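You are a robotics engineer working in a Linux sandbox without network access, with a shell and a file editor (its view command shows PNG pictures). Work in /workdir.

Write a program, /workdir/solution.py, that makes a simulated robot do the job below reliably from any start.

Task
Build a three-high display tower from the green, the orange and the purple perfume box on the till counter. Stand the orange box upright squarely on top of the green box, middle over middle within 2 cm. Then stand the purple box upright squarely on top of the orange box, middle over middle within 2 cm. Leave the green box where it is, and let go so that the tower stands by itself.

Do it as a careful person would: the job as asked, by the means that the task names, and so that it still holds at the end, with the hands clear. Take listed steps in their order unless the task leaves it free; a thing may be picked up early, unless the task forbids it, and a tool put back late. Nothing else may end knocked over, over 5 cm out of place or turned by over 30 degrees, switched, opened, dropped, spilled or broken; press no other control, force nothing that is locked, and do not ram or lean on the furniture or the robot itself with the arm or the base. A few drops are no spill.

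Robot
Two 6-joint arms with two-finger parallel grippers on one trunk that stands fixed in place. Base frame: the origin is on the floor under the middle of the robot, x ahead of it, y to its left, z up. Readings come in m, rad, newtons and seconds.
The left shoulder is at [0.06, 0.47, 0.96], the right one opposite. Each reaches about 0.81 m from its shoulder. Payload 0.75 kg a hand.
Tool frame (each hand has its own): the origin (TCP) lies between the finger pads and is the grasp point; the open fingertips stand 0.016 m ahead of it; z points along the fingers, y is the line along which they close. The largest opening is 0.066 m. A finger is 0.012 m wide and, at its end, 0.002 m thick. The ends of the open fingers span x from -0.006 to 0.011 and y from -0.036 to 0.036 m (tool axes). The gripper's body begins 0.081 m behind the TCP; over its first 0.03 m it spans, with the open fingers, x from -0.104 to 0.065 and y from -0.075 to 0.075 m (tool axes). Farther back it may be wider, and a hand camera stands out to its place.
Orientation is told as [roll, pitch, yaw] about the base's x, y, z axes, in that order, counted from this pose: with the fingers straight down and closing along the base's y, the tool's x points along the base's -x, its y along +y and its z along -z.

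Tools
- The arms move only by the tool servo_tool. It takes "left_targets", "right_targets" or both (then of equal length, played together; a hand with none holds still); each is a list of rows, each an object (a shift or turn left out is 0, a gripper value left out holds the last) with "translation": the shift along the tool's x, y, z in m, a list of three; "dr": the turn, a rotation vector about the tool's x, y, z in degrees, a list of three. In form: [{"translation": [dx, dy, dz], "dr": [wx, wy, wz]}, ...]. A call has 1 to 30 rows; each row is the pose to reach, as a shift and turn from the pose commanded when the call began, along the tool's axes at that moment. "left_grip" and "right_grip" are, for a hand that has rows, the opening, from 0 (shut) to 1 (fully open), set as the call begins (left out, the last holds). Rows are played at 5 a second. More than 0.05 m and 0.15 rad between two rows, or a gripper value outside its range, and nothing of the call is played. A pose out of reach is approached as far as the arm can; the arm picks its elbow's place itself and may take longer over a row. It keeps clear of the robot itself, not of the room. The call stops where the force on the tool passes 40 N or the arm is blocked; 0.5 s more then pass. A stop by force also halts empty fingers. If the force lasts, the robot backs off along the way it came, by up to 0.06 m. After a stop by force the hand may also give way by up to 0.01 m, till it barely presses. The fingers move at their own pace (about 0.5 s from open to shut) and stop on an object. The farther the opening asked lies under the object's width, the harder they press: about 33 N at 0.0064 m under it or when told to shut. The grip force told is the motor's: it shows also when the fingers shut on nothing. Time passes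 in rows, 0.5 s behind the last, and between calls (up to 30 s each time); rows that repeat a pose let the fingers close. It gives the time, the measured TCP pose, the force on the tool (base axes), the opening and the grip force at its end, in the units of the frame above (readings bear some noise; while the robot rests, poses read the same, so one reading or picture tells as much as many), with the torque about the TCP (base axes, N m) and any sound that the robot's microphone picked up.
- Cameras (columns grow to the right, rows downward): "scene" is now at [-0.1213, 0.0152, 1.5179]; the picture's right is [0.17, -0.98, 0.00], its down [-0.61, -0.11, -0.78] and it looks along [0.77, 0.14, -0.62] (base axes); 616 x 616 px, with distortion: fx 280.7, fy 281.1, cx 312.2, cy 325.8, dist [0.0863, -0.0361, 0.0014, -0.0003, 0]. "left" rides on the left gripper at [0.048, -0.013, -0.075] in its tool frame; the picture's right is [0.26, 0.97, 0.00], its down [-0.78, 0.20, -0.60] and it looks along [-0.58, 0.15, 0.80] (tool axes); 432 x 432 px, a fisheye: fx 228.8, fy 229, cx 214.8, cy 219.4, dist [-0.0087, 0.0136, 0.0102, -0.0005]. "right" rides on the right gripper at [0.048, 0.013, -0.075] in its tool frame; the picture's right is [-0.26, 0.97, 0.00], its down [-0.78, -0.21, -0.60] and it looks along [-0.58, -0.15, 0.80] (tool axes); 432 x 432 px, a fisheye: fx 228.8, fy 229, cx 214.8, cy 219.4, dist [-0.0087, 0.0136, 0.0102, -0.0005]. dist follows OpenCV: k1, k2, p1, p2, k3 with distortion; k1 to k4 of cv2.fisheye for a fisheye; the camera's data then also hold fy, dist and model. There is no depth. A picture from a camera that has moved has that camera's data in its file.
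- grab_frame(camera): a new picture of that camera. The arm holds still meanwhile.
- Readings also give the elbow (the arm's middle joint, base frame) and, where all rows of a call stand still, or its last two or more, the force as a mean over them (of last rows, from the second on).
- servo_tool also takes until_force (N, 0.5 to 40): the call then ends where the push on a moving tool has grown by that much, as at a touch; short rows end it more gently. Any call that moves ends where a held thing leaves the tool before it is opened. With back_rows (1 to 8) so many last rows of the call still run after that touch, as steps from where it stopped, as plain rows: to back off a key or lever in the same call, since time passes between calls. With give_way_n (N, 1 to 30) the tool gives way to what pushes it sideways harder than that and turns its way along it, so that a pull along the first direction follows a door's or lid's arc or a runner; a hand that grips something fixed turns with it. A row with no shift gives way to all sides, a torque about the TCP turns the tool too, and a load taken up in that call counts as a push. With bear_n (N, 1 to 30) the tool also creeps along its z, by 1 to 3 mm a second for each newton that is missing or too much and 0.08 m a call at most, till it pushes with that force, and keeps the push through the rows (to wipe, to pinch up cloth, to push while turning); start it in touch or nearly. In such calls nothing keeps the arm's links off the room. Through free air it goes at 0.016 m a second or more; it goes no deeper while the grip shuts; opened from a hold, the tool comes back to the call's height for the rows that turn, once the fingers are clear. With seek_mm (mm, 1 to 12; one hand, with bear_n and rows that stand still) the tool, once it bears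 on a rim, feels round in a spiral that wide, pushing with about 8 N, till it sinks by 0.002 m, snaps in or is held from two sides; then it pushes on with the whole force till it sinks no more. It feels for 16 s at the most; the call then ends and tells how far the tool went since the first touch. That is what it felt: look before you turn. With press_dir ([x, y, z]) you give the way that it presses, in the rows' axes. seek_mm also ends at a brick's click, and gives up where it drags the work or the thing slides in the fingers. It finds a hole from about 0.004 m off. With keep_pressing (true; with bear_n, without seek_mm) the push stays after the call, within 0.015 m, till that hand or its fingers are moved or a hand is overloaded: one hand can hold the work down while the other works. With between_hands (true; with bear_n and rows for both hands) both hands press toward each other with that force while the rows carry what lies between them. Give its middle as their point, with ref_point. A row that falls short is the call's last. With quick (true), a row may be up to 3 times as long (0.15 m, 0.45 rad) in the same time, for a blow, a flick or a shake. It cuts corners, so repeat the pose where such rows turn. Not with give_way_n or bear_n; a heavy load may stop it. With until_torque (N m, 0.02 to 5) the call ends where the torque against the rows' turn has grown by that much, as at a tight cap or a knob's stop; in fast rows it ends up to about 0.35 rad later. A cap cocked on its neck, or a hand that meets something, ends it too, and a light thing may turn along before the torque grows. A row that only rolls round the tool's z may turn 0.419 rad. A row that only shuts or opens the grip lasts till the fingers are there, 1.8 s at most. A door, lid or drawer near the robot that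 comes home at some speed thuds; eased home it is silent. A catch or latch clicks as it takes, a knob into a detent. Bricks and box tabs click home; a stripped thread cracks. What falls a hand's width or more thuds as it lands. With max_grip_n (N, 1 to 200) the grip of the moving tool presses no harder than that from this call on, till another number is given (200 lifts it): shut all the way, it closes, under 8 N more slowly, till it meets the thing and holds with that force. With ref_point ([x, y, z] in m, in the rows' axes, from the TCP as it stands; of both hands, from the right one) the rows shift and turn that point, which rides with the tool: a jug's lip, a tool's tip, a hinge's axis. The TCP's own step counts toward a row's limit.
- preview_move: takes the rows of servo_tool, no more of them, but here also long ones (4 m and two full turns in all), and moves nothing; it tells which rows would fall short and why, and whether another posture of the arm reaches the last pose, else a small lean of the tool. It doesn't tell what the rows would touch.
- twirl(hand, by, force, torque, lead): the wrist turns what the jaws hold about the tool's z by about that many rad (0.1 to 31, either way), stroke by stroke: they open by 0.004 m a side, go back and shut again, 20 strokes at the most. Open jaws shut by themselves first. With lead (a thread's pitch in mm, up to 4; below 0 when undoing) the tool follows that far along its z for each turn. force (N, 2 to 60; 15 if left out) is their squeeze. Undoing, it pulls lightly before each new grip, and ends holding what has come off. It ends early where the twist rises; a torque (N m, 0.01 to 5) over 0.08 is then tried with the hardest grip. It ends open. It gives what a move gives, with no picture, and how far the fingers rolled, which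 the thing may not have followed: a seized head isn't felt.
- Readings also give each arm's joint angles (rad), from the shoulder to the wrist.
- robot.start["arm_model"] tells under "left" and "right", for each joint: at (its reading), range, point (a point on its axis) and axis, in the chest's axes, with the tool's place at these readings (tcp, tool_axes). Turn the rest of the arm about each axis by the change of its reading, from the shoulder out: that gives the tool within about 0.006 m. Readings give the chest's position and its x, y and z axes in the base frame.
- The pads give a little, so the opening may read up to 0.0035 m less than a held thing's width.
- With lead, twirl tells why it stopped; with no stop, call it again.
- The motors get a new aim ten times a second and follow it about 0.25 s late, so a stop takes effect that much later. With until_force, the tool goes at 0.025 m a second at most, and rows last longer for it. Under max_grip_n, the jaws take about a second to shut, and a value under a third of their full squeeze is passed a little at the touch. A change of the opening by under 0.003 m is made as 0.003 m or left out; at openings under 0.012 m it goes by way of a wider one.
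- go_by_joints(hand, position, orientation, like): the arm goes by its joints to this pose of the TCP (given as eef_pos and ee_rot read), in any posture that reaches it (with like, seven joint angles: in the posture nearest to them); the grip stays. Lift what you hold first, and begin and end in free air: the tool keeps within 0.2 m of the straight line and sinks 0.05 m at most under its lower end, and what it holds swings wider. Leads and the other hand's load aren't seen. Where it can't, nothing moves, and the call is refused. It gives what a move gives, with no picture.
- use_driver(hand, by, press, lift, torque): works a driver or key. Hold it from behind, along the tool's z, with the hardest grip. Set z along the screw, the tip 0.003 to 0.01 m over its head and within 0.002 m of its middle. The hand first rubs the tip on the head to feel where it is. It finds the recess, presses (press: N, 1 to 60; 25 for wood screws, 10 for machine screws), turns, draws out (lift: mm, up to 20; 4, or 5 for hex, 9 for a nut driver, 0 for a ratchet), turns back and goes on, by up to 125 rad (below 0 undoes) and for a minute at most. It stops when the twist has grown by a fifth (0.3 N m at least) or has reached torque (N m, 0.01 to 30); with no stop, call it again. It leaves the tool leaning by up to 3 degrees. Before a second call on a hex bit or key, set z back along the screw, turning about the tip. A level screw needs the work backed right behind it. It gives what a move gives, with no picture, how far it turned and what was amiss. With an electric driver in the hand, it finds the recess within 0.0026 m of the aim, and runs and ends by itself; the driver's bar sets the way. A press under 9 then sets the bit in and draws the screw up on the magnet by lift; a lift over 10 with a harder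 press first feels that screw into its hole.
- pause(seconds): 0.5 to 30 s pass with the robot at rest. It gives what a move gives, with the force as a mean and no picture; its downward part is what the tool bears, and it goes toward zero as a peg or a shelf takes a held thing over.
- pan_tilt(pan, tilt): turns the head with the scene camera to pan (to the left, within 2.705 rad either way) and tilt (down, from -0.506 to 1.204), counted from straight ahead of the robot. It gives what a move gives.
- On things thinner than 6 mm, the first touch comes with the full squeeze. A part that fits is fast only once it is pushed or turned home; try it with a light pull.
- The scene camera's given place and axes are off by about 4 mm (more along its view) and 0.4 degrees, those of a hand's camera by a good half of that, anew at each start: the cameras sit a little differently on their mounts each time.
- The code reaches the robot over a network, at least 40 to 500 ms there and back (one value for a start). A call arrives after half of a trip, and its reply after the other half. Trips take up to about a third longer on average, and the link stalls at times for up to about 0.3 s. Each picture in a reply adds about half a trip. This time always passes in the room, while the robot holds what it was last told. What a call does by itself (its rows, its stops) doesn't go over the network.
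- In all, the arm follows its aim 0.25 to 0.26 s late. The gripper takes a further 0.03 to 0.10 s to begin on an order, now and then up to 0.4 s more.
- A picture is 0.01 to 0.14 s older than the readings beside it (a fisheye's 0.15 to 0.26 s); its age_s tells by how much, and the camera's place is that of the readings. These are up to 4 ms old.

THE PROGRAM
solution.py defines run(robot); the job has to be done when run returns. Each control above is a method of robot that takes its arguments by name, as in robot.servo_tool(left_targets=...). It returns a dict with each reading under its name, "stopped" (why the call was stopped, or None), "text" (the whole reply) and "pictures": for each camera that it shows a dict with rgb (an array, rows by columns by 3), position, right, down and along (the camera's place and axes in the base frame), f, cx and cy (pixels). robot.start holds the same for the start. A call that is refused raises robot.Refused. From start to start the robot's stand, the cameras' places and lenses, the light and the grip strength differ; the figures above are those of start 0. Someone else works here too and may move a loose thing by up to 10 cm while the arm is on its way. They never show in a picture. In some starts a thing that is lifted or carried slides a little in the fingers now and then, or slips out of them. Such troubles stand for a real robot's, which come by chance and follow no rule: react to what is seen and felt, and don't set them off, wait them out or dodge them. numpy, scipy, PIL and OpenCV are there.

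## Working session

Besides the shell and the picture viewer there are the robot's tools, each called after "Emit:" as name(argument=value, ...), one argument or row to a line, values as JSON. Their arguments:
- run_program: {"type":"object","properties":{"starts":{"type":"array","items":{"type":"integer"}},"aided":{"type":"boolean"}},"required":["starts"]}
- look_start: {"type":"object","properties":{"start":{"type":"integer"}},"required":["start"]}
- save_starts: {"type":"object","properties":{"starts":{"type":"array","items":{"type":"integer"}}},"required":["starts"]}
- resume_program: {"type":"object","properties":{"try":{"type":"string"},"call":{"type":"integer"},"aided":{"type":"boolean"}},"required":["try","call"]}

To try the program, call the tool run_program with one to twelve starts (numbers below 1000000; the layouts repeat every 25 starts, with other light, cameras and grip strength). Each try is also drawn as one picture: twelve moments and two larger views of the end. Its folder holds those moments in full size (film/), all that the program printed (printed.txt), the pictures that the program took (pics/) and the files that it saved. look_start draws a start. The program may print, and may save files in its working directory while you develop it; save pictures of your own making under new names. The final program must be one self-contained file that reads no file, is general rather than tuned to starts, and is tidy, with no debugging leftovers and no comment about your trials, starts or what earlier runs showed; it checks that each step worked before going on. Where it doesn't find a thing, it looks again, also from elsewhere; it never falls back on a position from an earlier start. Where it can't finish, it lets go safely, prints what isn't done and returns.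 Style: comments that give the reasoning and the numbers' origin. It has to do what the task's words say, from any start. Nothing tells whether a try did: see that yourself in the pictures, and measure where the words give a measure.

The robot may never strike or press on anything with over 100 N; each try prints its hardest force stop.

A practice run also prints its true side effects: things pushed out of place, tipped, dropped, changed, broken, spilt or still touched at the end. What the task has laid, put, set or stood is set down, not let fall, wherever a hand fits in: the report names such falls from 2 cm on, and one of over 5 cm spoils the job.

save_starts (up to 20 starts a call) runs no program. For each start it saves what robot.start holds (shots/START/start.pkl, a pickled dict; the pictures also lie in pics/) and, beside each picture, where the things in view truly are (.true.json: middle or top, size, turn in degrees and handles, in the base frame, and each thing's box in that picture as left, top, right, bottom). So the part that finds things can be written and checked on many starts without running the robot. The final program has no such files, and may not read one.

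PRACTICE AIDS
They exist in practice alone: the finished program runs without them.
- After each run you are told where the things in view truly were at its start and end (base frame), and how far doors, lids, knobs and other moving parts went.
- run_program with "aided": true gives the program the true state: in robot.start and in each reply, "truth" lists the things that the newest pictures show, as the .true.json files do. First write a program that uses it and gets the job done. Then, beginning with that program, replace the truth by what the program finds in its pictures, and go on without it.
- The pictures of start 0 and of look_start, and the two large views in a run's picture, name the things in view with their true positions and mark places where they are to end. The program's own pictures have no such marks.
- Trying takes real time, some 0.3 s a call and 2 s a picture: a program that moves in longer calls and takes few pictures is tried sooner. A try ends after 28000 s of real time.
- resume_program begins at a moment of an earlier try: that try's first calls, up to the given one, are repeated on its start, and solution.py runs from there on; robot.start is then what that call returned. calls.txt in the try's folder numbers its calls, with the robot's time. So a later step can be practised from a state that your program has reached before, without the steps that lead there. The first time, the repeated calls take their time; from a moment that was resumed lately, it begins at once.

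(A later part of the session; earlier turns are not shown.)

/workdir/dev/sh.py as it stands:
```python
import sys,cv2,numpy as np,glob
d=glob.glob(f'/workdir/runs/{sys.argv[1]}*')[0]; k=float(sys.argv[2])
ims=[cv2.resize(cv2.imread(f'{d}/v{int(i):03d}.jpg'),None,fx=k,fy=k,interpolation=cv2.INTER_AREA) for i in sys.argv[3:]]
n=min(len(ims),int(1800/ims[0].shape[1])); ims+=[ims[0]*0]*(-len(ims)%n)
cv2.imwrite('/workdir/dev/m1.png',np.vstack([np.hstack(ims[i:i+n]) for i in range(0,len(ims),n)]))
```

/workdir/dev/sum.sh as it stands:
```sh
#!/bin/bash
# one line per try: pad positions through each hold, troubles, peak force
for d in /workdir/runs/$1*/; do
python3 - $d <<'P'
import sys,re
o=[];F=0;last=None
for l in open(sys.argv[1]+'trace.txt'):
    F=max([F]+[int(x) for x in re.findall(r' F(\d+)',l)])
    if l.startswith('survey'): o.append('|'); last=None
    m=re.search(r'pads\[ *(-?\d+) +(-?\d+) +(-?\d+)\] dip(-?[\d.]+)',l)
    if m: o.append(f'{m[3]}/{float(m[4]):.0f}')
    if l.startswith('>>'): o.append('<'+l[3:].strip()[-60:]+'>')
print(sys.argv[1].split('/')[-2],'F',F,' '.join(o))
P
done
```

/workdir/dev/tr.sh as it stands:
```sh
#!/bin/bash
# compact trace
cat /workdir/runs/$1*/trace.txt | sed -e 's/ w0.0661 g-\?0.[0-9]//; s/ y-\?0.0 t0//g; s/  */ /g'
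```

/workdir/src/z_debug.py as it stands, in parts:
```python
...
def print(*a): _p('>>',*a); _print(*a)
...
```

Emit:
run_program(
  starts=[3,4,5,6,7,8,9,10],
  aided=true,
)

```text
start 3: the program ran to its end; ended at 179 s after 108 calls; force stops 0; side effects: none; picture: runs/008_start3/film.png
truly, at the start (base frame, m): perfume box middle [0.5, -0.13, 0.947], turned 0.0 degrees; perfume box middle [0.54, 0.01, 0.962], turned 0.0 degrees; perfume box middle [0.5, 0.15, 0.947], turned 0.0 degrees; till total key middle [0.53, 0.56, 1.004], slid to -0.0 (shut 0.0, open 0.004); banknote middle [0.45, -0.51, 0.9], its own corners [[0.416, -0.44, 0.9], [0.416, -0.58, 0.9], [0.484, -0.58, 0.9], [0.484, -0.44, 0.9]], 100% lying open; bank card middle [0.45, -0.32, 0.904], turned -85.0 degrees; till void key middle [0.58, 0.56, 1.004], slid to -0.0 (shut 0.0, open 0.004); change mat middle [0.45, -0.32, 0.902], turned -90.0 degrees; banknote middle [0.45, -0.68, 0.9], its own corners [[0.416, -0.61, 0.9], [0.416, -0.75, 0.9], [0.484, -0.75, 0.9], [0.484, -0.61, 0.9]], 100% lying open; till no sale key middle [0.63, 0.56, 1.004], slid to -0.0 (shut 0.0, open 0.004); cash drawer middle [0.606, 0.53, 0.932], slid to 0.0 (shut 0.0, open 0.22); coin middle [0.43, -0.21, 0.901], turned -90.0 degrees
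truly, at the end (base frame, m): perfume box middle [0.542, 0.015, 1.072], turned -1.0 degrees; perfume box middle [0.54, 0.01, 0.962], turned 0.0 degrees; perfume box middle [0.541, 0.014, 1.167], turned -1.0 degrees; till total key middle [0.53, 0.56, 1.004], slid to -0.0 (shut 0.0, open 0.004); banknote middle [0.45, -0.51, 0.9], its own corners [[0.416, -0.44, 0.9], [0.416, -0.58, 0.9], [0.484, -0.58, 0.9], [0.484, -0.44, 0.9]], 100% lying open; till void key middle [0.58, 0.56, 1.004], slid to -0.0 (shut 0.0, open 0.004); bank card middle [0.45, -0.32, 0.904], turned -85.0 degrees; change mat middle [0.45, -0.32, 0.902], turned -90.0 degrees; till no sale key middle [0.63, 0.56, 1.004], slid to -0.0 (shut 0.0, open 0.004); banknote middle [0.45, -0.68, 0.9], its own corners [[0.416, -0.61, 0.9], [0.416, -0.75, 0.9], [0.484, -0.75, 0.9], [0.484, -0.61, 0.9]], 100% lying open; cash drawer middle [0.606, 0.53, 0.932], slid to 0.0 (shut 0.0, open 0.22); coin middle [0.43, -0.21, 0.901], turned -90.0 degrees
truly, parts that move: till total key slides from 0 (shut) to 4 (open) mm: -0 at the start, -0 to -0 on the way, -0 at the end; till void key slides from 0 (shut) to 4 (open) mm: -0 at the start, -0 to -0 on the way, -0 at the end; till no sale key slides from 0 (shut) to 4 (open) mm: -0 at the start, -0 to -0 on the way, -0 at the end; cash drawer slides from 0 (shut) to 220 (open) mm: 0 at the start, 0 to 0 on the way, 0 at the end; tag deactivator power switch turns from 0 (shut) to 50 (open) degrees: -0 at the start, -0 to -0 on the way, -0 at the end; card terminal enter key slides from 0 (shut) to 4 (open) mm: -0 at the start, -0 to -0 on the way, -0 at the end; card terminal zero key slides from 0 (shut) to 4 (open) mm: -0 at the start, -0 to -0 on the way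, -0 at the end; card terminal nine key slides from 0 (shut) to 4 (open) mm: -0 at the start, -0 to -0 on the way, -0 at the end
Starting over, as the purple box has slid too far in the fingers.
Starting over, as the purple box has slid too far in the fingers.
While putting the box back: the purple box has slid too far in the fingers
The tower stands.

start 4: the program ran to its end; ended at 110 s after 60 calls; force stops 0; side effects: none; picture: runs/008_start4/film.png
truly, at the start (base frame, m): perfume box middle [0.5, -0.08, 0.947], turned 0.0 degrees; perfume box middle [0.54, 0.06, 0.962], turned 0.0 degrees; perfume box middle [0.5, 0.2, 0.947], turned 0.0 degrees; banknote middle [0.45, -0.46, 0.9], its own corners [[0.416, -0.39, 0.9], [0.416, -0.53, 0.9], [0.484, -0.53, 0.9], [0.484, -0.39, 0.9]], 100% lying open; banknote middle [0.45, -0.63, 0.9], its own corners [[0.416, -0.56, 0.9], [0.416, -0.7, 0.9], [0.484, -0.7, 0.9], [0.484, -0.56, 0.9]], 100% lying open; bank card middle [0.45, -0.27, 0.904], turned -85.0 degrees; change mat middle [0.45, -0.27, 0.902], turned -90.0 degrees; coin middle [0.43, -0.16, 0.901], turned -90.0 degrees
truly, at the end (base frame, m): perfume box middle [0.541, 0.059, 1.072], turned -1.0 degrees; perfume box middle [0.54, 0.06, 0.962], turned 0.0 degrees; perfume box middle [0.543, 0.058, 1.167], turned -1.0 degrees; till total key middle [0.53, 0.61, 1.004], slid to -0.0 (shut 0.0, open 0.004); banknote middle [0.45, -0.46, 0.9], its own corners [[0.416, -0.39, 0.9], [0.416, -0.53, 0.9], [0.484, -0.53, 0.9], [0.484, -0.39, 0.9]], 100% lying open; till void key middle [0.58, 0.61, 1.004], slid to -0.0 (shut 0.0, open 0.004); banknote middle [0.45, -0.63, 0.9], its own corners [[0.416, -0.56, 0.9],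 [0.416, -0.7, 0.9], [0.484, -0.7, 0.9], [0.484, -0.56, 0.9]], 100% lying open; bank card middle [0.45, -0.27, 0.904], turned -85.0 degrees; change mat middle [0.45, -0.27, 0.902], turned -90.0 degrees; till no sale key middle [0.63, 0.61, 1.004], slid to -0.0 (shut 0.0, open 0.004); cash drawer middle [0.606, 0.58, 0.932], slid to 0.0 (shut 0.0, open 0.22)
truly, parts that move: till total key slides from 0 (shut) to 4 (open) mm: -0 at the start, -0 to -0 on the way, -0 at the end; till void key slides from 0 (shut) to 4 (open) mm: -0 at the start, -0 to -0 on the way, -0 at the end; till no sale key slides from 0 (shut) to 4 (open) mm: -0 at the start, -0 to -0 on the way, -0 at the end; cash drawer slides from 0 (shut) to 220 (open) mm: 0 at the start, 0 to 0 on the way, 0 at the end; tag deactivator power switch turns from 0 (shut) to 50 (open) degrees: -0 at the start, -0 to -0 on the way, -0 at the end; card terminal enter key slides from 0 (shut) to 4 (open) mm: -0 at the start, -0 to -0 on the way, -0 at the end; card terminal zero key slides from 0 (shut) to 4 (open) mm: -0 at the start, -0 to -0 on the way, -0 at the end; card terminal nine key slides from 0 (shut) to 4 (open) mm: -0 at the start, -0 to -0 on the way, -0 at the end
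The tower stands.

start 5: the program ran to its end; ended at 89 s after 59 calls; force stops 0; side effects: none; picture: runs/008_start5/film.png
truly, at the start (base frame, m): perfume box middle [0.4, -0.18, 0.947], turned 0.0 degrees; perfume box middle [0.44, -0.04, 0.962], turned 0.0 degrees; perfume box middle [0.4, 0.1, 0.947], turned 0.0 degrees; till total key middle [0.43, 0.51, 1.004], slid to -0.0 (shut 0.0, open 0.004); till void key middle [0.48, 0.51, 1.004], slid to -0.0 (shut 0.0, open 0.004); till no sale key middle [0.53, 0.51, 1.004], slid to -0.0 (shut 0.0, open 0.004); cash drawer middle [0.506, 0.48, 0.932], slid to 0.0 (shut 0.0, open 0.22); coin middle [0.33, -0.26, 0.901], turned -90.0 degrees; bank card middle [0.35, -0.37, 0.904], turned -85.0 degrees; change mat middle [0.35, -0.37, 0.902], turned -90.0 degrees; till roll middle [0.6, 0.605, 1.027], turned -90.0 degrees; till middle [0.57, 0.48, 1.015], turned -90.0 degrees; tag deactivator power switch middle [0.595, -0.18, 0.934], turned to -0.0 degrees (shut 0.0, open 50.0); calculator middle [0.38, 0.8, 0.91], turned -90.0 degrees
truly, at the end (base frame, m): perfume box middle [0.442, -0.038, 1.072], turned 0.0 degrees; perfume box middle [0.44, -0.04, 0.962], turned 0.0 degrees; perfume box middle [0.444, -0.039, 1.167], turned -1.0 degrees; till total key middle [0.43, 0.51, 1.004], slid to -0.0 (shut 0.0, open 0.004); till void key middle [0.48, 0.51, 1.004], slid to -0.0 (shut 0.0, open 0.004); till no sale key middle [0.53, 0.51, 1.004], slid to -0.0 (shut 0.0, open 0.004); banknote middle [0.35, -0.56, 0.9], its own corners [[0.316, -0.49, 0.9], [0.316, -0.63, 0.9], [0.384, -0.63, 0.9], [0.384, -0.49, 0.9]], 100% lying open; bank card middle [0.35, -0.37, 0.904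], turned -85.0 degrees; change mat middle [0.35, -0.37, 0.902], turned -90.0 degrees; cash drawer middle [0.506, 0.48, 0.932], slid to 0.0 (shut 0.0, open 0.22); till roll middle [0.6, 0.605, 1.027], turned -90.0 degrees; coin middle [0.33, -0.26, 0.901], turned -90.0 degrees; till middle [0.57, 0.48, 1.015], turned -90.0 degrees; banknote middle [0.35, -0.73, 0.9], its own corners [[0.316, -0.66, 0.9], [0.316, -0.8, 0.9], [0.384, -0.8, 0.9], [0.384, -0.66, 0.9]], 100% lying open
truly, parts that move: till total key slides from 0 (shut) to 4 (open) mm: -0 at the start, -0 to -0 on the way, -0 at the end; till void key slides from 0 (shut) to 4 (open) mm: -0 at the start, -0 to -0 on the way, -0 at the end; till no sale key slides from 0 (shut) to 4 (open) mm: -0 at the start, -0 to -0 on the way, -0 at the end; cash drawer slides from 0 (shut) to 220 (open) mm: 0 at the start, 0 to 0 on the way, 0 at the end; tag deactivator power switch turns from 0 (shut) to 50 (open) degrees: -0 at the start, -0 to -0 on the way, -0 at the end; card terminal enter key slides from 0 (shut) to 4 (open) mm: -0 at the start, -0 to -0 on the way, -0 at the end; card terminal zero key slides from 0 (shut) to 4 (open) mm: -0 at the start, -0 to -0 on the way, -0 at the end; card terminal nine key slides from 0 (shut) to 4 (open) mm: -0 at the start, -0 to -0 on the way, -0 at the end
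The tower stands.

start 6: the program ran to its end; ended at 147 s after 89 calls; force stops 0; side effects: none; picture: runs/008_start6/film.png
truly, at the start (base frame, m): perfume box middle [0.5, -0.13, 0.947], turned 0.0 degrees; perfume box middle [0.54, 0.01, 0.962], turned 0.0 degrees; perfume box middle [0.5, 0.15, 0.947], turned 0.0 degrees; till total key middle [0.53, 0.56, 1.004], slid to -0.0 (shut 0.0, open 0.004); banknote middle [0.45, -0.51, 0.9], its own corners [[0.416, -0.44, 0.9], [0.416, -0.58, 0.9], [0.484, -0.58, 0.9], [0.484, -0.44, 0.9]], 100% lying open; bank card middle [0.45, -0.32, 0.904], turned -85.0 degrees; till void key middle [0.58, 0.56, 1.004], slid to -0.0 (shut 0.0, open 0.004); change mat middle [0.45, -0.32, 0.902], turned -90.0 degrees; banknote middle [0.45, -0.68, 0.9], its own corners [[0.416, -0.61, 0.9], [0.416, -0.75, 0.9], [0.484, -0.75, 0.9], [0.484, -0.61, 0.9]], 100% lying open; till no sale key middle [0.63, 0.56, 1.004], slid to -0.0 (shut 0.0, open 0.004); cash drawer middle [0.606, 0.53, 0.932], slid to 0.0 (shut 0.0, open 0.22); coin middle [0.43, -0.21, 0.901], turned -90.0 degrees
truly, at the end (base frame, m): perfume box middle [0.539, 0.008, 1.072], turned -1.0 degrees; perfume box middle [0.54, 0.01, 0.962], turned 0.0 degrees; perfume box middle [0.542, 0.009, 1.167], turned -1.0 degrees; till total key middle [0.53, 0.56, 1.004], slid to -0.0 (shut 0.0, open 0.004); banknote middle [0.45, -0.51, 0.9], its own corners [[0.416, -0.44, 0.9], [0.416, -0.58, 0.9], [0.484, -0.58, 0.9], [0.484, -0.44, 0.9]], 100% lying open; till void key middle [0.58, 0.56, 1.004], slid to -0.0 (shut 0.0, open 0.004); bank card middle [0.45, -0.32, 0.904], turned -85.0 degrees; change mat middle [0.45, -0.32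, 0.902], turned -90.0 degrees; till no sale key middle [0.63, 0.56, 1.004], slid to -0.0 (shut 0.0, open 0.004); banknote middle [0.45, -0.68, 0.9], its own corners [[0.416, -0.61, 0.9], [0.416, -0.75, 0.9], [0.484, -0.75, 0.9], [0.484, -0.61, 0.9]], 100% lying open; cash drawer middle [0.606, 0.53, 0.932], slid to 0.0 (shut 0.0, open 0.22); coin middle [0.43, -0.21, 0.901], turned -90.0 degrees
truly, parts that move: till total key slides from 0 (shut) to 4 (open) mm: -0 at the start, -0 to -0 on the way, -0 at the end; till void key slides from 0 (shut) to 4 (open) mm: -0 at the start, -0 to -0 on the way, -0 at the end; till no sale key slides from 0 (shut) to 4 (open) mm: -0 at the start, -0 to -0 on the way, -0 at the end; cash drawer slides from 0 (shut) to 220 (open) mm: 0 at the start, 0 to 0 on the way, 0 at the end; tag deactivator power switch turns from 0 (shut) to 50 (open) degrees: -0 at the start, -0 to -0 on the way, -0 at the end; card terminal enter key slides from 0 (shut) to 4 (open) mm: -0 at the start, -0 to -0 on the way, -0 at the end; card terminal zero key slides from 0 (shut) to 4 (open) mm: -0 at the start, -0 to -0 on the way, -0 at the end; card terminal nine key slides from 0 (shut) to 4 (open) mm: -0 at the start, -0 to -0 on the way, -0 at the end
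Starting over, as the hand camera does not show the orange box where it should be.
The tower stands.

start 7: the program ran to its end; ended at 99 s after 58 calls; force stops 0; side effects: none; picture: runs/008_start7/film.png
truly, at the start (base frame, m): perfume box middle [0.5, -0.08, 0.947], turned 0.0 degrees; perfume box middle [0.54, 0.06, 0.962], turned 0.0 degrees; perfume box middle [0.5, 0.2, 0.947], turned 0.0 degrees; banknote middle [0.45, -0.46, 0.9], its own corners [[0.416, -0.39, 0.9], [0.416, -0.53, 0.9], [0.484, -0.53, 0.9], [0.484, -0.39, 0.9]], 100% lying open; till total key middle [0.53, 0.61, 1.004], slid to -0.0 (shut 0.0, open 0.004); banknote middle [0.45, -0.63, 0.9], its own corners [[0.416, -0.56, 0.9], [0.416, -0.7, 0.9], [0.484, -0.7, 0.9], [0.484, -0.56, 0.9]], 100% lying open; till void key middle [0.58, 0.61, 1.004], slid to -0.0 (shut 0.0, open 0.004); bank card middle [0.45, -0.27, 0.904], turned -85.0 degrees; change mat middle [0.45, -0.27, 0.902], turned -90.0 degrees; till no sale key middle [0.63, 0.61, 1.004], slid to -0.0 (shut 0.0, open 0.004); cash drawer middle [0.606, 0.58, 0.932], slid to 0.0 (shut 0.0, open 0.22); coin middle [0.43, -0.16, 0.901], turned -90.0 degrees
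truly, at the end (base frame, m): perfume box middle [0.542, 0.061, 1.072], turned -1.0 degrees; perfume box middle [0.54, 0.06, 0.962], turned 0.0 degrees; perfume box middle [0.541, 0.064, 1.167], turned -1.0 degrees; till total key middle [0.53, 0.61, 1.004], slid to -0.0 (shut 0.0, open 0.004); banknote middle [0.45, -0.46, 0.9], its own corners [[0.416, -0.39, 0.9], [0.416, -0.53, 0.9], [0.484, -0.53, 0.9], [0.484, -0.39, 0.9]], 100% lying open; till void key middle [0.58, 0.61, 1.004], slid to -0.0 (shut 0.0, open 0.004); banknote middle [0.45, -0.63, 0.9], its own corners [[0.416, -0.56, 0.9], [0.416, -0.7, 0.9], [0.484, -0.7, 0.9], [0.484, -0.56, 0.9]], 100% lying open; bank card middle [0.45, -0.27, 0.904], turned -85.0 degrees; change mat middle [0.45, -0.27, 0.902], turned -90.0 degrees; till no sale key middle [0.63, 0.61, 1.004], slid to -0.0 (shut 0.0, open 0.004); cash drawer middle [0.606, 0.58, 0.932], slid to 0.0 (shut 0.0, open 0.22)
truly, parts that move: till total key slides from 0 (shut) to 4 (open) mm: -0 at the start, -0 to -0 on the way, -0 at the end; till void key slides from 0 (shut) to 4 (open) mm: -0 at the start, -0 to -0 on the way, -0 at the end; till no sale key slides from 0 (shut) to 4 (open) mm: -0 at the start, -0 to -0 on the way, -0 at the end; cash drawer slides from 0 (shut) to 220 (open) mm: 0 at the start, 0 to 0 on the way, 0 at the end; tag deactivator power switch turns from 0 (shut) to 50 (open) degrees: -0 at the start, -0 to -0 on the way, -0 at the end; card terminal enter key slides from 0 (shut) to 4 (open) mm: -0 at the start, -0 to -0 on the way, -0 at the end; card terminal zero key slides from 0 (shut) to 4 (open) mm: -0 at the start, -0 to -0 on the way, -0 at the end; card terminal clear key slides from 0 (shut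) to 4 (open) mm: -0 at the start, -0 to -0 on the way, -0 at the end
The tower stands.

start 8: the program ran to its end; ended at 97 s after 58 calls; force stops 0; side effects: none; picture: runs/008_start8/film.png
truly, at the start (base frame, m): perfume box middle [0.4, -0.18, 0.947], turned 0.0 degrees; perfume box middle [0.44, -0.04, 0.962], turned 0.0 degrees; perfume box middle [0.4, 0.1, 0.947], turned 0.0 degrees; till total key middle [0.43, 0.51, 1.004], slid to -0.0 (shut 0.0, open 0.004); till void key middle [0.48, 0.51, 1.004], slid to -0.0 (shut 0.0, open 0.004); till no sale key middle [0.53, 0.51, 1.004], slid to -0.0 (shut 0.0, open 0.004); cash drawer middle [0.506, 0.48, 0.932], slid to 0.0 (shut 0.0, open 0.22); coin middle [0.33, -0.26, 0.901], turned -90.0 degrees; bank card middle [0.35, -0.37, 0.904], turned -85.0 degrees; change mat middle [0.35, -0.37, 0.902], turned -90.0 degrees; till roll middle [0.6, 0.605, 1.027], turned -90.0 degrees; till middle [0.57, 0.48, 1.015], turned -90.0 degrees; tag deactivator power switch middle [0.595, -0.18, 0.934], turned to -0.0 degrees (shut 0.0, open 50.0); calculator middle [0.38, 0.8, 0.91], turned -90.0 degrees
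truly, at the end (base frame, m): perfume box middle [0.44, -0.04, 1.072], turned 0.0 degrees; perfume box middle [0.44, -0.04, 0.962], turned 0.0 degrees; perfume box middle [0.44, -0.038, 1.167], turned 0.0 degrees; till total key middle [0.43, 0.51, 1.004], slid to -0.0 (shut 0.0, open 0.004); till void key middle [0.48, 0.51, 1.004], slid to -0.0 (shut 0.0, open 0.004); till no sale key middle [0.53, 0.51, 1.004], slid to -0.0 (shut 0.0, open 0.004); bank card middle [0.35, -0.37, 0.904], turned -85.0 degrees; banknote middle [0.35, -0.56, 0.9], its own corners [[0.316, -0.49, 0.9], [0.316, -0.63, 0.9], [0.384, -0.63, 0.9], [0.384, -0.49, 0.9]], 100% lying open; change mat middle [0.35, -0.37, 0.902], turned -90.0 degrees; cash drawer middle [0.506, 0.48, 0.932], slid to 0.0 (shut 0.0, open 0.22); till roll middle [0.6, 0.605, 1.027], turned -90.0 degrees; coin middle [0.33, -0.26, 0.901], turned -90.0 degrees; till middle [0.57, 0.48, 1.015], turned -90.0 degrees; banknote middle [0.35, -0.73, 0.9], its own corners [[0.316, -0.66, 0.9], [0.316, -0.8, 0.9], [0.384, -0.8, 0.9], [0.384, -0.66, 0.9]], 100% lying open
truly, parts that move: till total key slides from 0 (shut) to 4 (open) mm: -0 at the start, -0 to -0 on the way, -0 at the end; till void key slides from 0 (shut) to 4 (open) mm: -0 at the start, -0 to -0 on the way, -0 at the end; till no sale key slides from 0 (shut) to 4 (open) mm: -0 at the start, -0 to -0 on the way, -0 at the end; cash drawer slides from 0 (shut) to 220 (open) mm: 0 at the start, 0 to 0 on the way, 0 at the end; tag deactivator power switch turns from 0 (shut) to 50 (open) degrees: -0 at the start, -0 to -0 on the way, -0 at the end; card terminal enter key slides from 0 (shut) to 4 (open) mm: -0 at the start, -0 to -0 on the way, -0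 at the end; card terminal zero key slides from 0 (shut) to 4 (open) mm: -0 at the start, -0 to -0 on the way, -0 at the end; card terminal nine key slides from 0 (shut) to 4 (open) mm: -0 at the start, -0 to -0 on the way, -0 at the end
The tower stands.

start 9: the program ran to its end; ended at 148 s after 78 calls; force stops 0; side effects: none; picture: runs/008_start9/film.png
truly, at the start (base frame, m): perfume box middle [0.5, -0.13, 0.947], turned 0.0 degrees; perfume box middle [0.54, 0.01, 0.962], turned 0.0 degrees; perfume box middle [0.5, 0.15, 0.947], turned 0.0 degrees; till total key middle [0.53, 0.56, 1.004], slid to -0.0 (shut 0.0, open 0.004); banknote middle [0.45, -0.51, 0.9], its own corners [[0.416, -0.44, 0.9], [0.416, -0.58, 0.9], [0.484, -0.58, 0.9], [0.484, -0.44, 0.9]], 100% lying open; till void key middle [0.58, 0.56, 1.004], slid to -0.0 (shut 0.0, open 0.004); bank card middle [0.45, -0.32, 0.904], turned -85.0 degrees; change mat middle [0.45, -0.32, 0.902], turned -90.0 degrees; banknote middle [0.45, -0.68, 0.9], its own corners [[0.416, -0.61, 0.9], [0.416, -0.75, 0.9], [0.484, -0.75, 0.9], [0.484, -0.61, 0.9]], 100% lying open; till no sale key middle [0.63, 0.56, 1.004], slid to -0.0 (shut 0.0, open 0.004); cash drawer middle [0.606, 0.53, 0.932], slid to 0.0 (shut 0.0, open 0.22); coin middle [0.43, -0.21, 0.901], turned -90.0 degrees
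truly, at the end (base frame, m): perfume box middle [0.54, 0.011, 1.072], turned 0.0 degrees; perfume box middle [0.54, 0.01, 0.962], turned 0.0 degrees; perfume box middle [0.54, 0.01, 1.167], turned -1.0 degrees; till total key middle [0.53, 0.56, 1.004], slid to -0.0 (shut 0.0, open 0.004); banknote middle [0.45, -0.51, 0.9], its own corners [[0.416, -0.44, 0.9], [0.416, -0.58, 0.9], [0.484, -0.58, 0.9], [0.484, -0.44, 0.9]], 100% lying open; till void key middle [0.58, 0.56, 1.004], slid to -0.0 (shut 0.0, open 0.004); bank card middle [0.45, -0.32, 0.904], turned -85.0 degrees; change mat middle [0.45, -0.32, 0.902], turned -90.0 degrees; till no sale key middle [0.63, 0.56, 1.004], slid to -0.0 (shut 0.0, open 0.004); banknote middle [0.45, -0.68, 0.9], its own corners [[0.416, -0.61, 0.9], [0.416, -0.75, 0.9], [0.484, -0.75, 0.9], [0.484, -0.61, 0.9]], 100% lying open; cash drawer middle [0.606, 0.53, 0.932], slid to 0.0 (shut 0.0, open 0.22); coin middle [0.43, -0.21, 0.901], turned -90.0 degrees
truly, parts that move: till total key slides from 0 (shut) to 4 (open) mm: -0 at the start, -0 to -0 on the way, -0 at the end; till void key slides from 0 (shut) to 4 (open) mm: -0 at the start, -0 to -0 on the way, -0 at the end; till no sale key slides from 0 (shut) to 4 (open) mm: -0 at the start, -0 to -0 on the way, -0 at the end; cash drawer slides from 0 (shut) to 220 (open) mm: 0 at the start, 0 to 0 on the way, 0 at the end; tag deactivator power switch turns from 0 (shut) to 50 (open) degrees: -0 at the start, -0 to -0 on the way, -0 at the end; card terminal enter key slides from 0 (shut) to 4 (open) mm: -0 at the start, -0 to -0 on the way, -0 at the end; card terminal zero key slides from 0 (shut) to 4 (open) mm: -0 at the start, -0 to -0 on the way, -0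 at the end; card terminal nine key slides from 0 (shut) to 4 (open) mm: -0 at the start, -0 to -0 on the way, -0 at the end
Starting over, as the purple box has slid too far in the fingers.
The tower stands.

start 10: the program ran to its end; ended at 103 s after 61 calls; force stops 0; side effects: none; picture: runs/008_start10/film.png
truly, at the start (base frame, m): perfume box middle [0.5, -0.08, 0.947], turned 0.0 degrees; perfume box middle [0.54, 0.06, 0.962], turned 0.0 degrees; perfume box middle [0.5, 0.2, 0.947], turned 0.0 degrees; banknote middle [0.45, -0.46, 0.9], its own corners [[0.416, -0.39, 0.9], [0.416, -0.53, 0.9], [0.484, -0.53, 0.9], [0.484, -0.39, 0.9]], 100% lying open; banknote middle [0.45, -0.63, 0.9], its own corners [[0.416, -0.56, 0.9], [0.416, -0.7, 0.9], [0.484, -0.7, 0.9], [0.484, -0.56, 0.9]], 100% lying open; bank card middle [0.45, -0.27, 0.904], turned -85.0 degrees; change mat middle [0.45, -0.27, 0.902], turned -90.0 degrees; coin middle [0.43, -0.16, 0.901], turned -90.0 degrees
truly, at the end (base frame, m): perfume box middle [0.543, 0.059, 1.072], turned -1.0 degrees; perfume box middle [0.54, 0.06, 0.962], turned 0.0 degrees; perfume box middle [0.545, 0.06, 1.167], turned 0.0 degrees; till total key middle [0.53, 0.61, 1.004], slid to -0.0 (shut 0.0, open 0.004); banknote middle [0.45, -0.46, 0.9], its own corners [[0.416, -0.39, 0.9], [0.416, -0.53, 0.9], [0.484, -0.53, 0.9], [0.484, -0.39, 0.9]], 100% lying open; till void key middle [0.58, 0.61, 1.004], slid to -0.0 (shut 0.0, open 0.004); banknote middle [0.45, -0.63, 0.9], its own corners [[0.416, -0.56, 0.9], [0.416, -0.7, 0.9], [0.484, -0.7, 0.9], [0.484, -0.56, 0.9]], 100% lying open; bank card middle [0.45, -0.27, 0.904], turned -85.0 degrees; change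 mat middle [0.45, -0.27, 0.902], turned -90.0 degrees; till no sale key middle [0.63, 0.61, 1.004], slid to -0.0 (shut 0.0, open 0.004); cash drawer middle [0.606, 0.58, 0.932], slid to 0.0 (shut 0.0, open 0.22)
truly, parts that move: till total key slides from 0 (shut) to 4 (open) mm: -0 at the start, -0 to -0 on the way, -0 at the end; till void key slides from 0 (shut) to 4 (open) mm: -0 at the start, -0 to -0 on the way, -0 at the end; till no sale key slides from 0 (shut) to 4 (open) mm: -0 at the start, -0 to -0 on the way, -0 at the end; cash drawer slides from 0 (shut) to 220 (open) mm: 0 at the start, 0 to 0 on the way, 0 at the end; tag deactivator power switch turns from 0 (shut) to 50 (open) degrees: -0 at the start, -0 to -0 on the way, -0 at the end; card terminal enter key slides from 0 (shut) to 4 (open) mm: -0 at the start, -0 to -0 on the way, -0 at the end; card terminal zero key slides from 0 (shut) to 4 (open) mm: -0 at the start, -0 to -0 on the way, -0 at the end; card terminal nine key slides from 0 (shut) to 4 (open) mm: -0 at the start, -0 to -0 on the way, -0 at the end
The tower stands.
```

```bash
cd /workdir && dev/sum.sh 008; dev/tr.sh 008_start3 | awk '/survey/{n++} n==2||n==3' | grep -v 'plan' | sed 's/truth ([^)]*) ([^)]*)/truth/; s/err \[[^]]*\]//' | cut -c1-130
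```

```text
008_start10 F 36 | 6/20 6/20 6/20 6/20 6/20 5/20 | 19/23 24/23 25/23 25/23 25/23 25/23 | <The tower stands.>
008_start3 F 34 | 7/15 7/15 7/15 6/15 7/15 7/15 | 33/8 <ing over, as the purple box has slid too far in the fingers.> 33/8 | 30/8 30/7 38/7 <ing over, as the purple box has slid too far in the fingers.> 38/7 38/7 <the box back: the purple box has slid too far in the fingers> 38/6 | 14/10 14/10 14/10 14/10 14/10 14/10 | <The tower stands.>
008_start4 F 29 | -3/20 1/20 0/20 2/20 1/20 1/20 | 3/25 3/25 3/25 3/25 3/25 3/25 | <The tower stands.>
008_start5 F 30 | 1/25 1/24 1/24 1/25 1/25 1/24 | 4/25 4/25 4/25 4/25 4/25 4/25 | <The tower stands.>
008_start6 F 33 | 7/15 7/15 6/15 6/15 7/15 7/15 | 15/10 16/10 16/10 <hand camera does not show the orange box where it should be.> 16/10 16/10 16/10 16/10 | 12/10 13/10 13/10 13/10 13/10 13/10 | <The tower stands.>
008_start7 F 29 | 1/20 0/20 1/20 0/20 1/20 0/20 | 1/25 1/25 1/25 2/25 2/25 2/25 | <The tower stands.>
008_start8 F 31 | 0/25 0/24 0/24 0/25 0/25 0/25 | 0/25 0/25 0/25 0/25 0/25 0/24 | <The tower stands.>
008_start9 F 35 | 25/14 25/13 31/17 31/16 31/16 31/16 | 34/8 <ing over, as the purple box has slid too far in the fingers.> 34/8 | 15/10 15/10 15/10 15/10 15/10 15/10 | <The tower stands.>
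survey 11 g[540.9 10.5 962.5 | 0.0 0.0 1.6] o[540.8 14.1 1072.5 | 0.0 0.0 -1.0] p[498.8 149.6 947.5 | 0.0 0.0 1.7]
 move l [0.369 0.152 1.068] r0.411 miss [0.9 -0.6 -6.9 | 0.8 0.9 0.2] t53.2 F15 w0.066 g0.1 
look 12  s6 g82/92 o41/41 p161/161 rel[2.4 4.5 0.0 | 0.0 -0.0 0.3]
 move l [0.428 0.16 0.976] r0.346 miss [1.3 -1.6 1.0 | -0.2 -0.2 -0.3] t56.1 F7 w0.066 g0.0 
look 13  s4 g127/128 o0/0 p133/136 rel[1.9 4.3 0.1 | -0.0 -0.0 -0.1]
 move l [0.426 0.161 0.976] r0.346 miss [0.0 -1.2 0.4 | -0.1 -0.2 -0.5] t58.0 F16 w0.066 g0.0 
 move l [0.492 0.158 0.964] r0.384 miss [-2.6 -0.1 -2.5 | 0.2 -0.1 0.4] t60.8 F15 w0.066 g0.1 
look 14  s1 g67/70 o0/0 p115/123 rel[2.0 4.4 0.0 | -0.0 -0.0 -0.1]
 call left 0 t64.3 F11 w0.042 g18.1 
 move l [0.49 0.157 0.985] r0.384 miss [0.6 -1.0 -4.4 | 0.5 0.4 -0.2] t66.0 F5 w0.0418 g17.1 
 truth (502,150,948 y-3.0 t0)
look 15  s1 g76/79 o0/0 p69/69 pads[-10 -1 33] dip7.8
>> Starting over, as the purple box has slid too far in the fingers.
look 16  s0 g75/78 o0/0 p69/69 pads[-10 -1 33] dip7.9
 call left 1 t69.4 F10 w0.0658 g0.0 
 move l [0.426 0.158 0.996] r0.348 miss [1.5 1.9 3.4 | -0.7 -0.2 0.4] t72.3 F17 w0.0658 g0.1 
 move l [0.357 0.162 1.1 ] r0.355 miss [-1.2 1.9 0.3 | -0.2 -0.0 0.1] t74.7 F10 w0.0658 g0.0 
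 move l [0.3 0.47 1.22] r0.520 miss [1.0 -0.8 -0.5 | -0.0 0.1 -0.1] t78.8 F20 w0.0658 g0.0 
 truth (502,150,947 y-3.0 t0)
survey 17 g[541.0 10.2 962.5 | 0.0 0.0 2.1] o[540.7 14.1 1072.5 | 0.0 0.0 -1.0] p[500.3 149.0 947.5 | 0.0 0.0 -1.2]
 move l [0.371 0.158 1.068] r0.400 miss [-3.7 -0.1 -6.0 | 0.6 0.4 -0.3] t86.0 F7 w0.0658 g0.0 
look 18  s1 g77/97 o1/5 p163/163 rel[0.1 5.5 0.1 | 0.0 -0.0 -1.1]
 move l [0.427 0.155 0.976] r0.350 miss [0.5 -0.8 -1.2 | -0.1 0.2 -0.3] t89.0 F7 w0.0658 g0.1 
look 19  s1 g121/121 o0/0 p133/136 rel[-0.1 5.5 0.1 | 0.0 -0.0 -0.9]
 move l [0.427 0.156 0.976] r0.349 miss [-0.4 -0.2 0.7 | 0.0 -0.3 0.2] t90.5 F14 w0.0658 g0.0 
 move l [0.493 0.153 0.964] r0.387 miss [0.2 -0.1 -1.6 | 0.1 0.1 0.2] t93.4 F16 w0.0658 g0.0 
look 20  s1 g65/69 o0/0 p108/117 rel[-0.0 5.5 0.1 | 0.0 -0.0 -0.8]
 call left 0 t96.9 F11 w0.0418 g18.3 
 move l [0.495 0.153 0.986] r0.388 miss [0.8 0.4 -3.5 | 0.0 0.2 0.1] t99.0 F8 w0.0418 g18.5 
 truth (503,150,950 y-4.0 t1)
look 21  s1 g72/75 o0/0 p65/67 pads[-7 -2 30] dip7.9
 move l [0.442 0.077 0.982] r0.427 miss [1.6 4.6 5.3 | 0.3 -0.4 0.5] t101.6 F16 w0.0437 g16.0 
 truth (459,85,950 y-1.0 t7)
look 22  s4 g77/81 o0/0 p50/80 pads[-13 0 30] dip7.1
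 move l [0.434 0.075 1.233] r0.521 miss [-1.7 -3.1 -9.0 | 0.3 0.9 -0.5] t105.9 F22 w0.0432 g18.0 
 truth (447,70,1184 y1.0 t1)
look 23  s0 g0/0 o53/53 p70/72 rel[-96.2 55.1 17.7 | -0.7 1.1 0.4] pads[-14 -1 38] dip7.1
>> Starting over, as the purple box has slid too far in the fingers.
look 24  s0 g0/0 o36/36 p71/72 rel[-96.2 55.0 17.8 | -0.8 1.1 0.4] pads[-14 -1 38] dip7.1
 move l [0.487 0.148 1.223] r0.481 miss [1.4 -1.4 5.2 | -0.6 -0.3 0.1] t108.9 F21 w0.0432 g17.8 
 move l [0.485 0.151 1.019] r0.386 miss [0.7 1.0 1.2 | 0.3 -0.2 0.1] t112.2 F7 w0.0432 g18.2 
 truth (502,147,981 y-1.0 t4)
look 25  s1 g40/40 o24/29 p72/73 pads[-14 -1 38] dip6.9
>> While putting the box back: the purple box has slid too far in the fingers
 lower 23 mrad sunk 11.4 lead -7 t114.2 F3 w0.0432 g17.8 
 lower 23 mrad sunk 11.4 lead -6 t115.9 F4 w0.043 g17.6 
 lower 23 mrad sunk 9.8 lead -2 t117.7 F4 w0.043 g17.9 
 lower 9 mrad sunk 1.3 lead 2 t118.7 F7 w0.043 g17.5 
 truth (502,146,948 y-2.0 t1)
look 26  s0 g60/61 o4/8 p72/73 pads[-14 -1 38] dip6.4
 call left 1 t121.6 F4 w0.066 g0.0 
 move l [0.421 0.151 0.999] r0.350 miss [-0.8 -2.0 -0.1 | -0.1 -0.0 0.2] t124.5 F16 w0.066 g0.1 
 move l [0.35 0.152 1.1 ] r0.357 miss [-0.3 1.3 0.1 | 0.0 -0.1 -0.3] t127.0 F10 w0.066 g0.0 
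 move l [0.3 0.47 1.22] r0.519 miss [0.7 -1.3 2.8 | 0.0 -0.2 -0.5] t131.1 F19 w0.066 g0.0 
 truth (502,146,947 y-2.0 t0)
```

```bash
cd /workdir && dev/tr.sh 008_start6 | grep -B6 -A3 'Starting over' | cut -c1-150
```

```text
 move l [0.446 0.075 0.982] r0.433 miss [0.2 3.2 1.9 | 0.2 -0.3 0.4] t69.3 F17 w0.0422 g17.8 
 truth (539,8,1072 y-1.0 t0) (540,10,962) (450,77,968 y-1.0 t0)
look 16 err [-1.0 11.5 -6.5 | 0.1 2.0 2.8] s1 g63/66 o0/0 p70/77 pads[-5 1 16] dip10.1
 move l [0.446 0.075 1.218] r0.520 miss [-2.6 -2.5 -1.5 | 0.1 0.4 -0.5] t73.5 F10 w0.0422 g18.4 
 truth (539,8,1072 y-1.0 t0) (540,10,962) (449,73,1202 y-2.0 t0)
look 17 err [-0.6 5.6 -4.9 | -0.3 1.8 0.9] s0 g0/0 o15/15 p67/76 rel[-91.5 64.1 35.6 | -0.0 -0.1 -0.5] pads[-5 1 16] dip10.1
>> Starting over, as the hand camera does not show the orange box where it should be.
look 18 err [-0.6 5.6 -4.8 | -0.3 1.8 0.8] s0 g0/0 o14/14 p67/74 rel[-91.4 64.1 35.7 | 0.0 -0.1 -0.5] pads[-5 1 16] dip10.1
 move l [0.493 0.156 1.219] r0.489 miss [-0.2 1.1 1.1 | -0.5 -0.1 0.1] t76.6 F21 w0.0422 g17.8 
 move l [0.492 0.157 0.997] r0.393 miss [1.7 -0.5 2.3 | 0.1 0.0 -0.4] t80.1 F6 w0.0422 g19.0 
```

```bash
cd /workdir && grep -h 'rel\[-\(8\|9\|10\)[0-9]\.' runs/008*/trace.txt | sed 's/err \[[^]]*\]//' | cut -c1-75; python3 dev/sh.py 008_start6 0.5 17 7 26 27
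```

```text
look 7  s0 g45/46 o80/84 p42/43 rel[-102.5 -50.6 34.2 | 0.2 0.7 -0.1] pads[
look 17  s1 g0/0 o55/59 p87/90 rel[-85.7 61.9 31.3 | -3.3 1.5 -3.8] pads[-1
look 7  s1 g65/67 o79/79 p0/0 rel[-95.5 -57.5 31.3 | -0.6 0.7 0.6] pads[-5 
look 23  s0 g0/0 o53/53 p70/72 rel[-96.2 55.1 17.7 | -0.7 1.1 0.4] pads[-14
look 24  s0 g0/0 o36/36 p71/72 rel[-96.2 55.0 17.8 | -0.8 1.1 0.4] pads[-14
look 33  s0 g0/0 o39/39 p73/77 rel[-95.6 61.4 37.8 | -0.5 0.2 -0.8] pads[-6
look 7  s0 g44/44 o76/80 p55/55 rel[-101.2 -51.0 35.9 | 0.3 -0.2 0.1] pads[
look 17  s1 g0/0 o76/76 p78/78 rel[-95.1 55.9 34.2 | 0.0 0.6 0.7] pads[-6  
look 7  s0 g75/75 o77/78 p19/19 rel[-95.0 -57.7 32.8 | -0.1 0.8 0.1] pads[-
look 17  s0 g7/8 o60/60 p83/83 rel[-100.2 51.3 40.2 | 0.2 0.3 -0.2] pads[-7
look 7  s1 g67/69 o85/86 p0/0 rel[-94.8 -57.9 30.4 | -0.5 0.8 0.1] pads[-4 
look 17  s0 g0/0 o15/15 p67/76 rel[-91.5 64.1 35.6 | -0.0 -0.1 -0.5] pads[-
look 18  s0 g0/0 o14/14 p67/74 rel[-91.4 64.1 35.7 | 0.0 -0.1 -0.5] pads[-5
look 28  s0 g0/0 o20/20 p75/83 rel[-92.3 67.2 35.5 | -0.3 0.2 0.2] pads[-6 
look 7  s1 g46/48 o74/80 p53/53 rel[-100.7 -50.5 34.2 | -0.1 0.1 0.2] pads[
look 17  s0 g0/0 o60/65 p74/77 rel[-97.2 59.5 34.6 | 0.3 1.1 0.2] pads[-5  
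look 7  s1 g75/75 o77/77 p15/15 rel[-92.7 -60.0 34.6 | -0.7 1.1 0.1] pads[-
look 17  s0 g6/6 o61/61 p78/78 rel[-102.1 52.6 41.3 | -0.1 0.2 -0.4] pads[-
look 7  s1 g57/57 o70/71 p0/0 rel[-94.7 -58.3 25.3 | -0.1 -3.0 0.4] pads[-5
look 23  s1 g0/0 o48/48 p68/79 rel[-91.2 62.7 31.0 | 0.5 0.2 -1.7] pads[-6 
```

View /workdir/dev/m1.png

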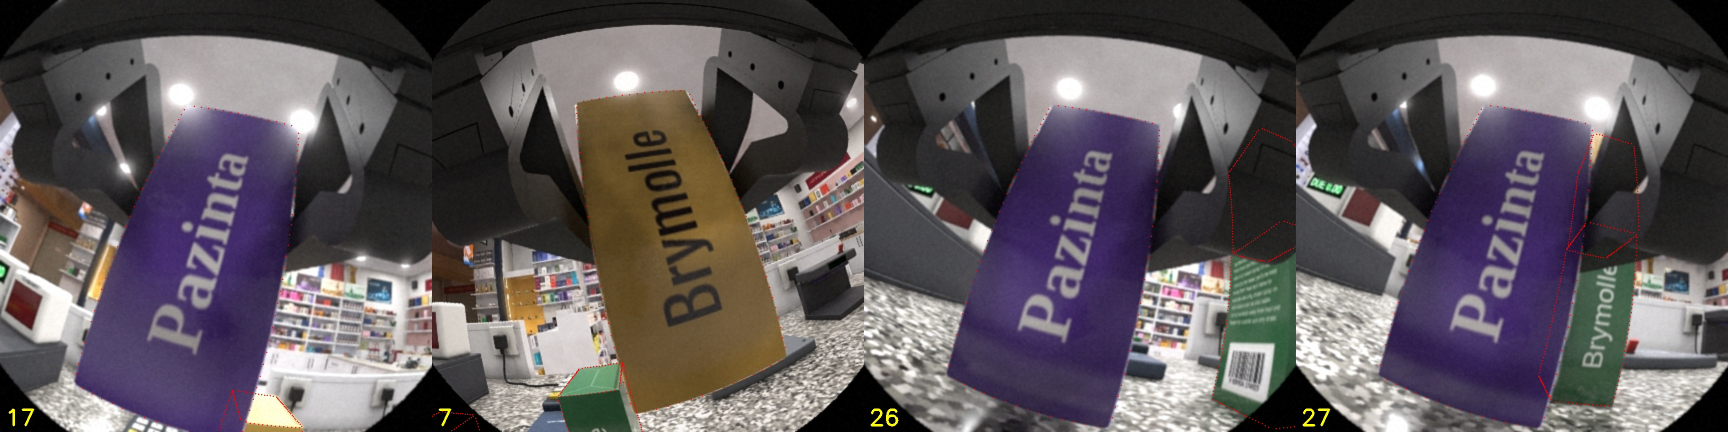

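```bash
cd /workdir && python3 - <<'E'
import re,glob,numpy as np
for d in sorted(glob.glob('runs/00[78]*')):
    out=[]
    for h in 'lr':
        D=np.array([(float(m[1]),int(m[2])) for l in open(d+'/trace.txt') if (m:=re.search(r'move '+h+r'.* r(0\.\d+) .* F(\d+)',l))]).reshape(-1,2)
        out.append(h+' '+' '.join('%2d'%max(D[(D[:,0]>=a)&(D[:,0]<b),1],default=0) for a,b in zip([.3,.45,.53,.56,.575,.585,.595],[.45,.53,.56,.575,.585,.595,.61])))
    print(d[5:],*out,sep='   ')
E
grep -h plan runs/008*/trace.txt | sort | uniq -c | sort -rn
```

```text
007_start0   l 15 15 24  0 29  0 30   r 14 17 24 28  0 31  0
007_start1   l 16 22 23 26 29 30  0   r  0  0  0  0  0  0  0
007_start2   l  0  0  0  0  0  0  0   r 13 23 24 28 28  0  0
008_start10   l 19 23 27 23 36  0  0   r  0  0  0  0  0  0  0
008_start3   l 17 22 26 29  0 33  0   r 16 18 26 29  0 34  0
008_start4   l 15 22 27  0 29 28  0   r  0  0  0  0  0  0  0
008_start5   l  0  0  0  0  0  0  0   r 14 21 25 24 25 30  0
008_start6   l 17 21 24 29  0 33  0   r 15 17 25 28  0 32  0
008_start7   l 18 22 25 29 29  0  0   r  0  0  0  0  0  0  0
008_start8   l  0  0  0  0  0  0  0   r 14 23 28 26 29 31  0
008_start9   l 18 19 25 29 34  0  0   r 15 17 26 31  0  0 35
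     10 plan ('left', 'purple', 10, 0.028, -3, None, 0, 1, False)
      6 plan ('left', 'purple', 25, 0.028, 0, None, 0, 1, False)
      5 plan ('right', 'orange', 15, 0.028, 0, None, 0, -1, False)
      4 plan ('right', 'orange', 25, 0.028, 0, None, 0, -1, False)
      4 plan ('left', 'orange', 20, 0.028, -6, None, 0, -1, False)
      2 plan ('right', 'purple', 25, 0.028, 6, None, 0, 1, False)
      2 plan ('left', 'purple', 10, 0.028, 0, None, 0, 1, False)
      2 plan ('left', 'purple', 10, 0.028, -6, None, 0, 1, False)
      1 plan ('right', 'purple', 25, 0.028, 3, None, 0, 1, False)
      1 plan ('right', 'purple', 25, 0.028, 0, None, 0, 1, False)
      1 plan ('right', 'orange', 20, 0.028, 0, None, 0, -1, False)
      1 plan ('left', 'orange', 25, 0.028, -6, None, 0, -1, False)
      1 plan ('left', 'orange', 20, 0.028, -3, None, 0, -1, False)
```

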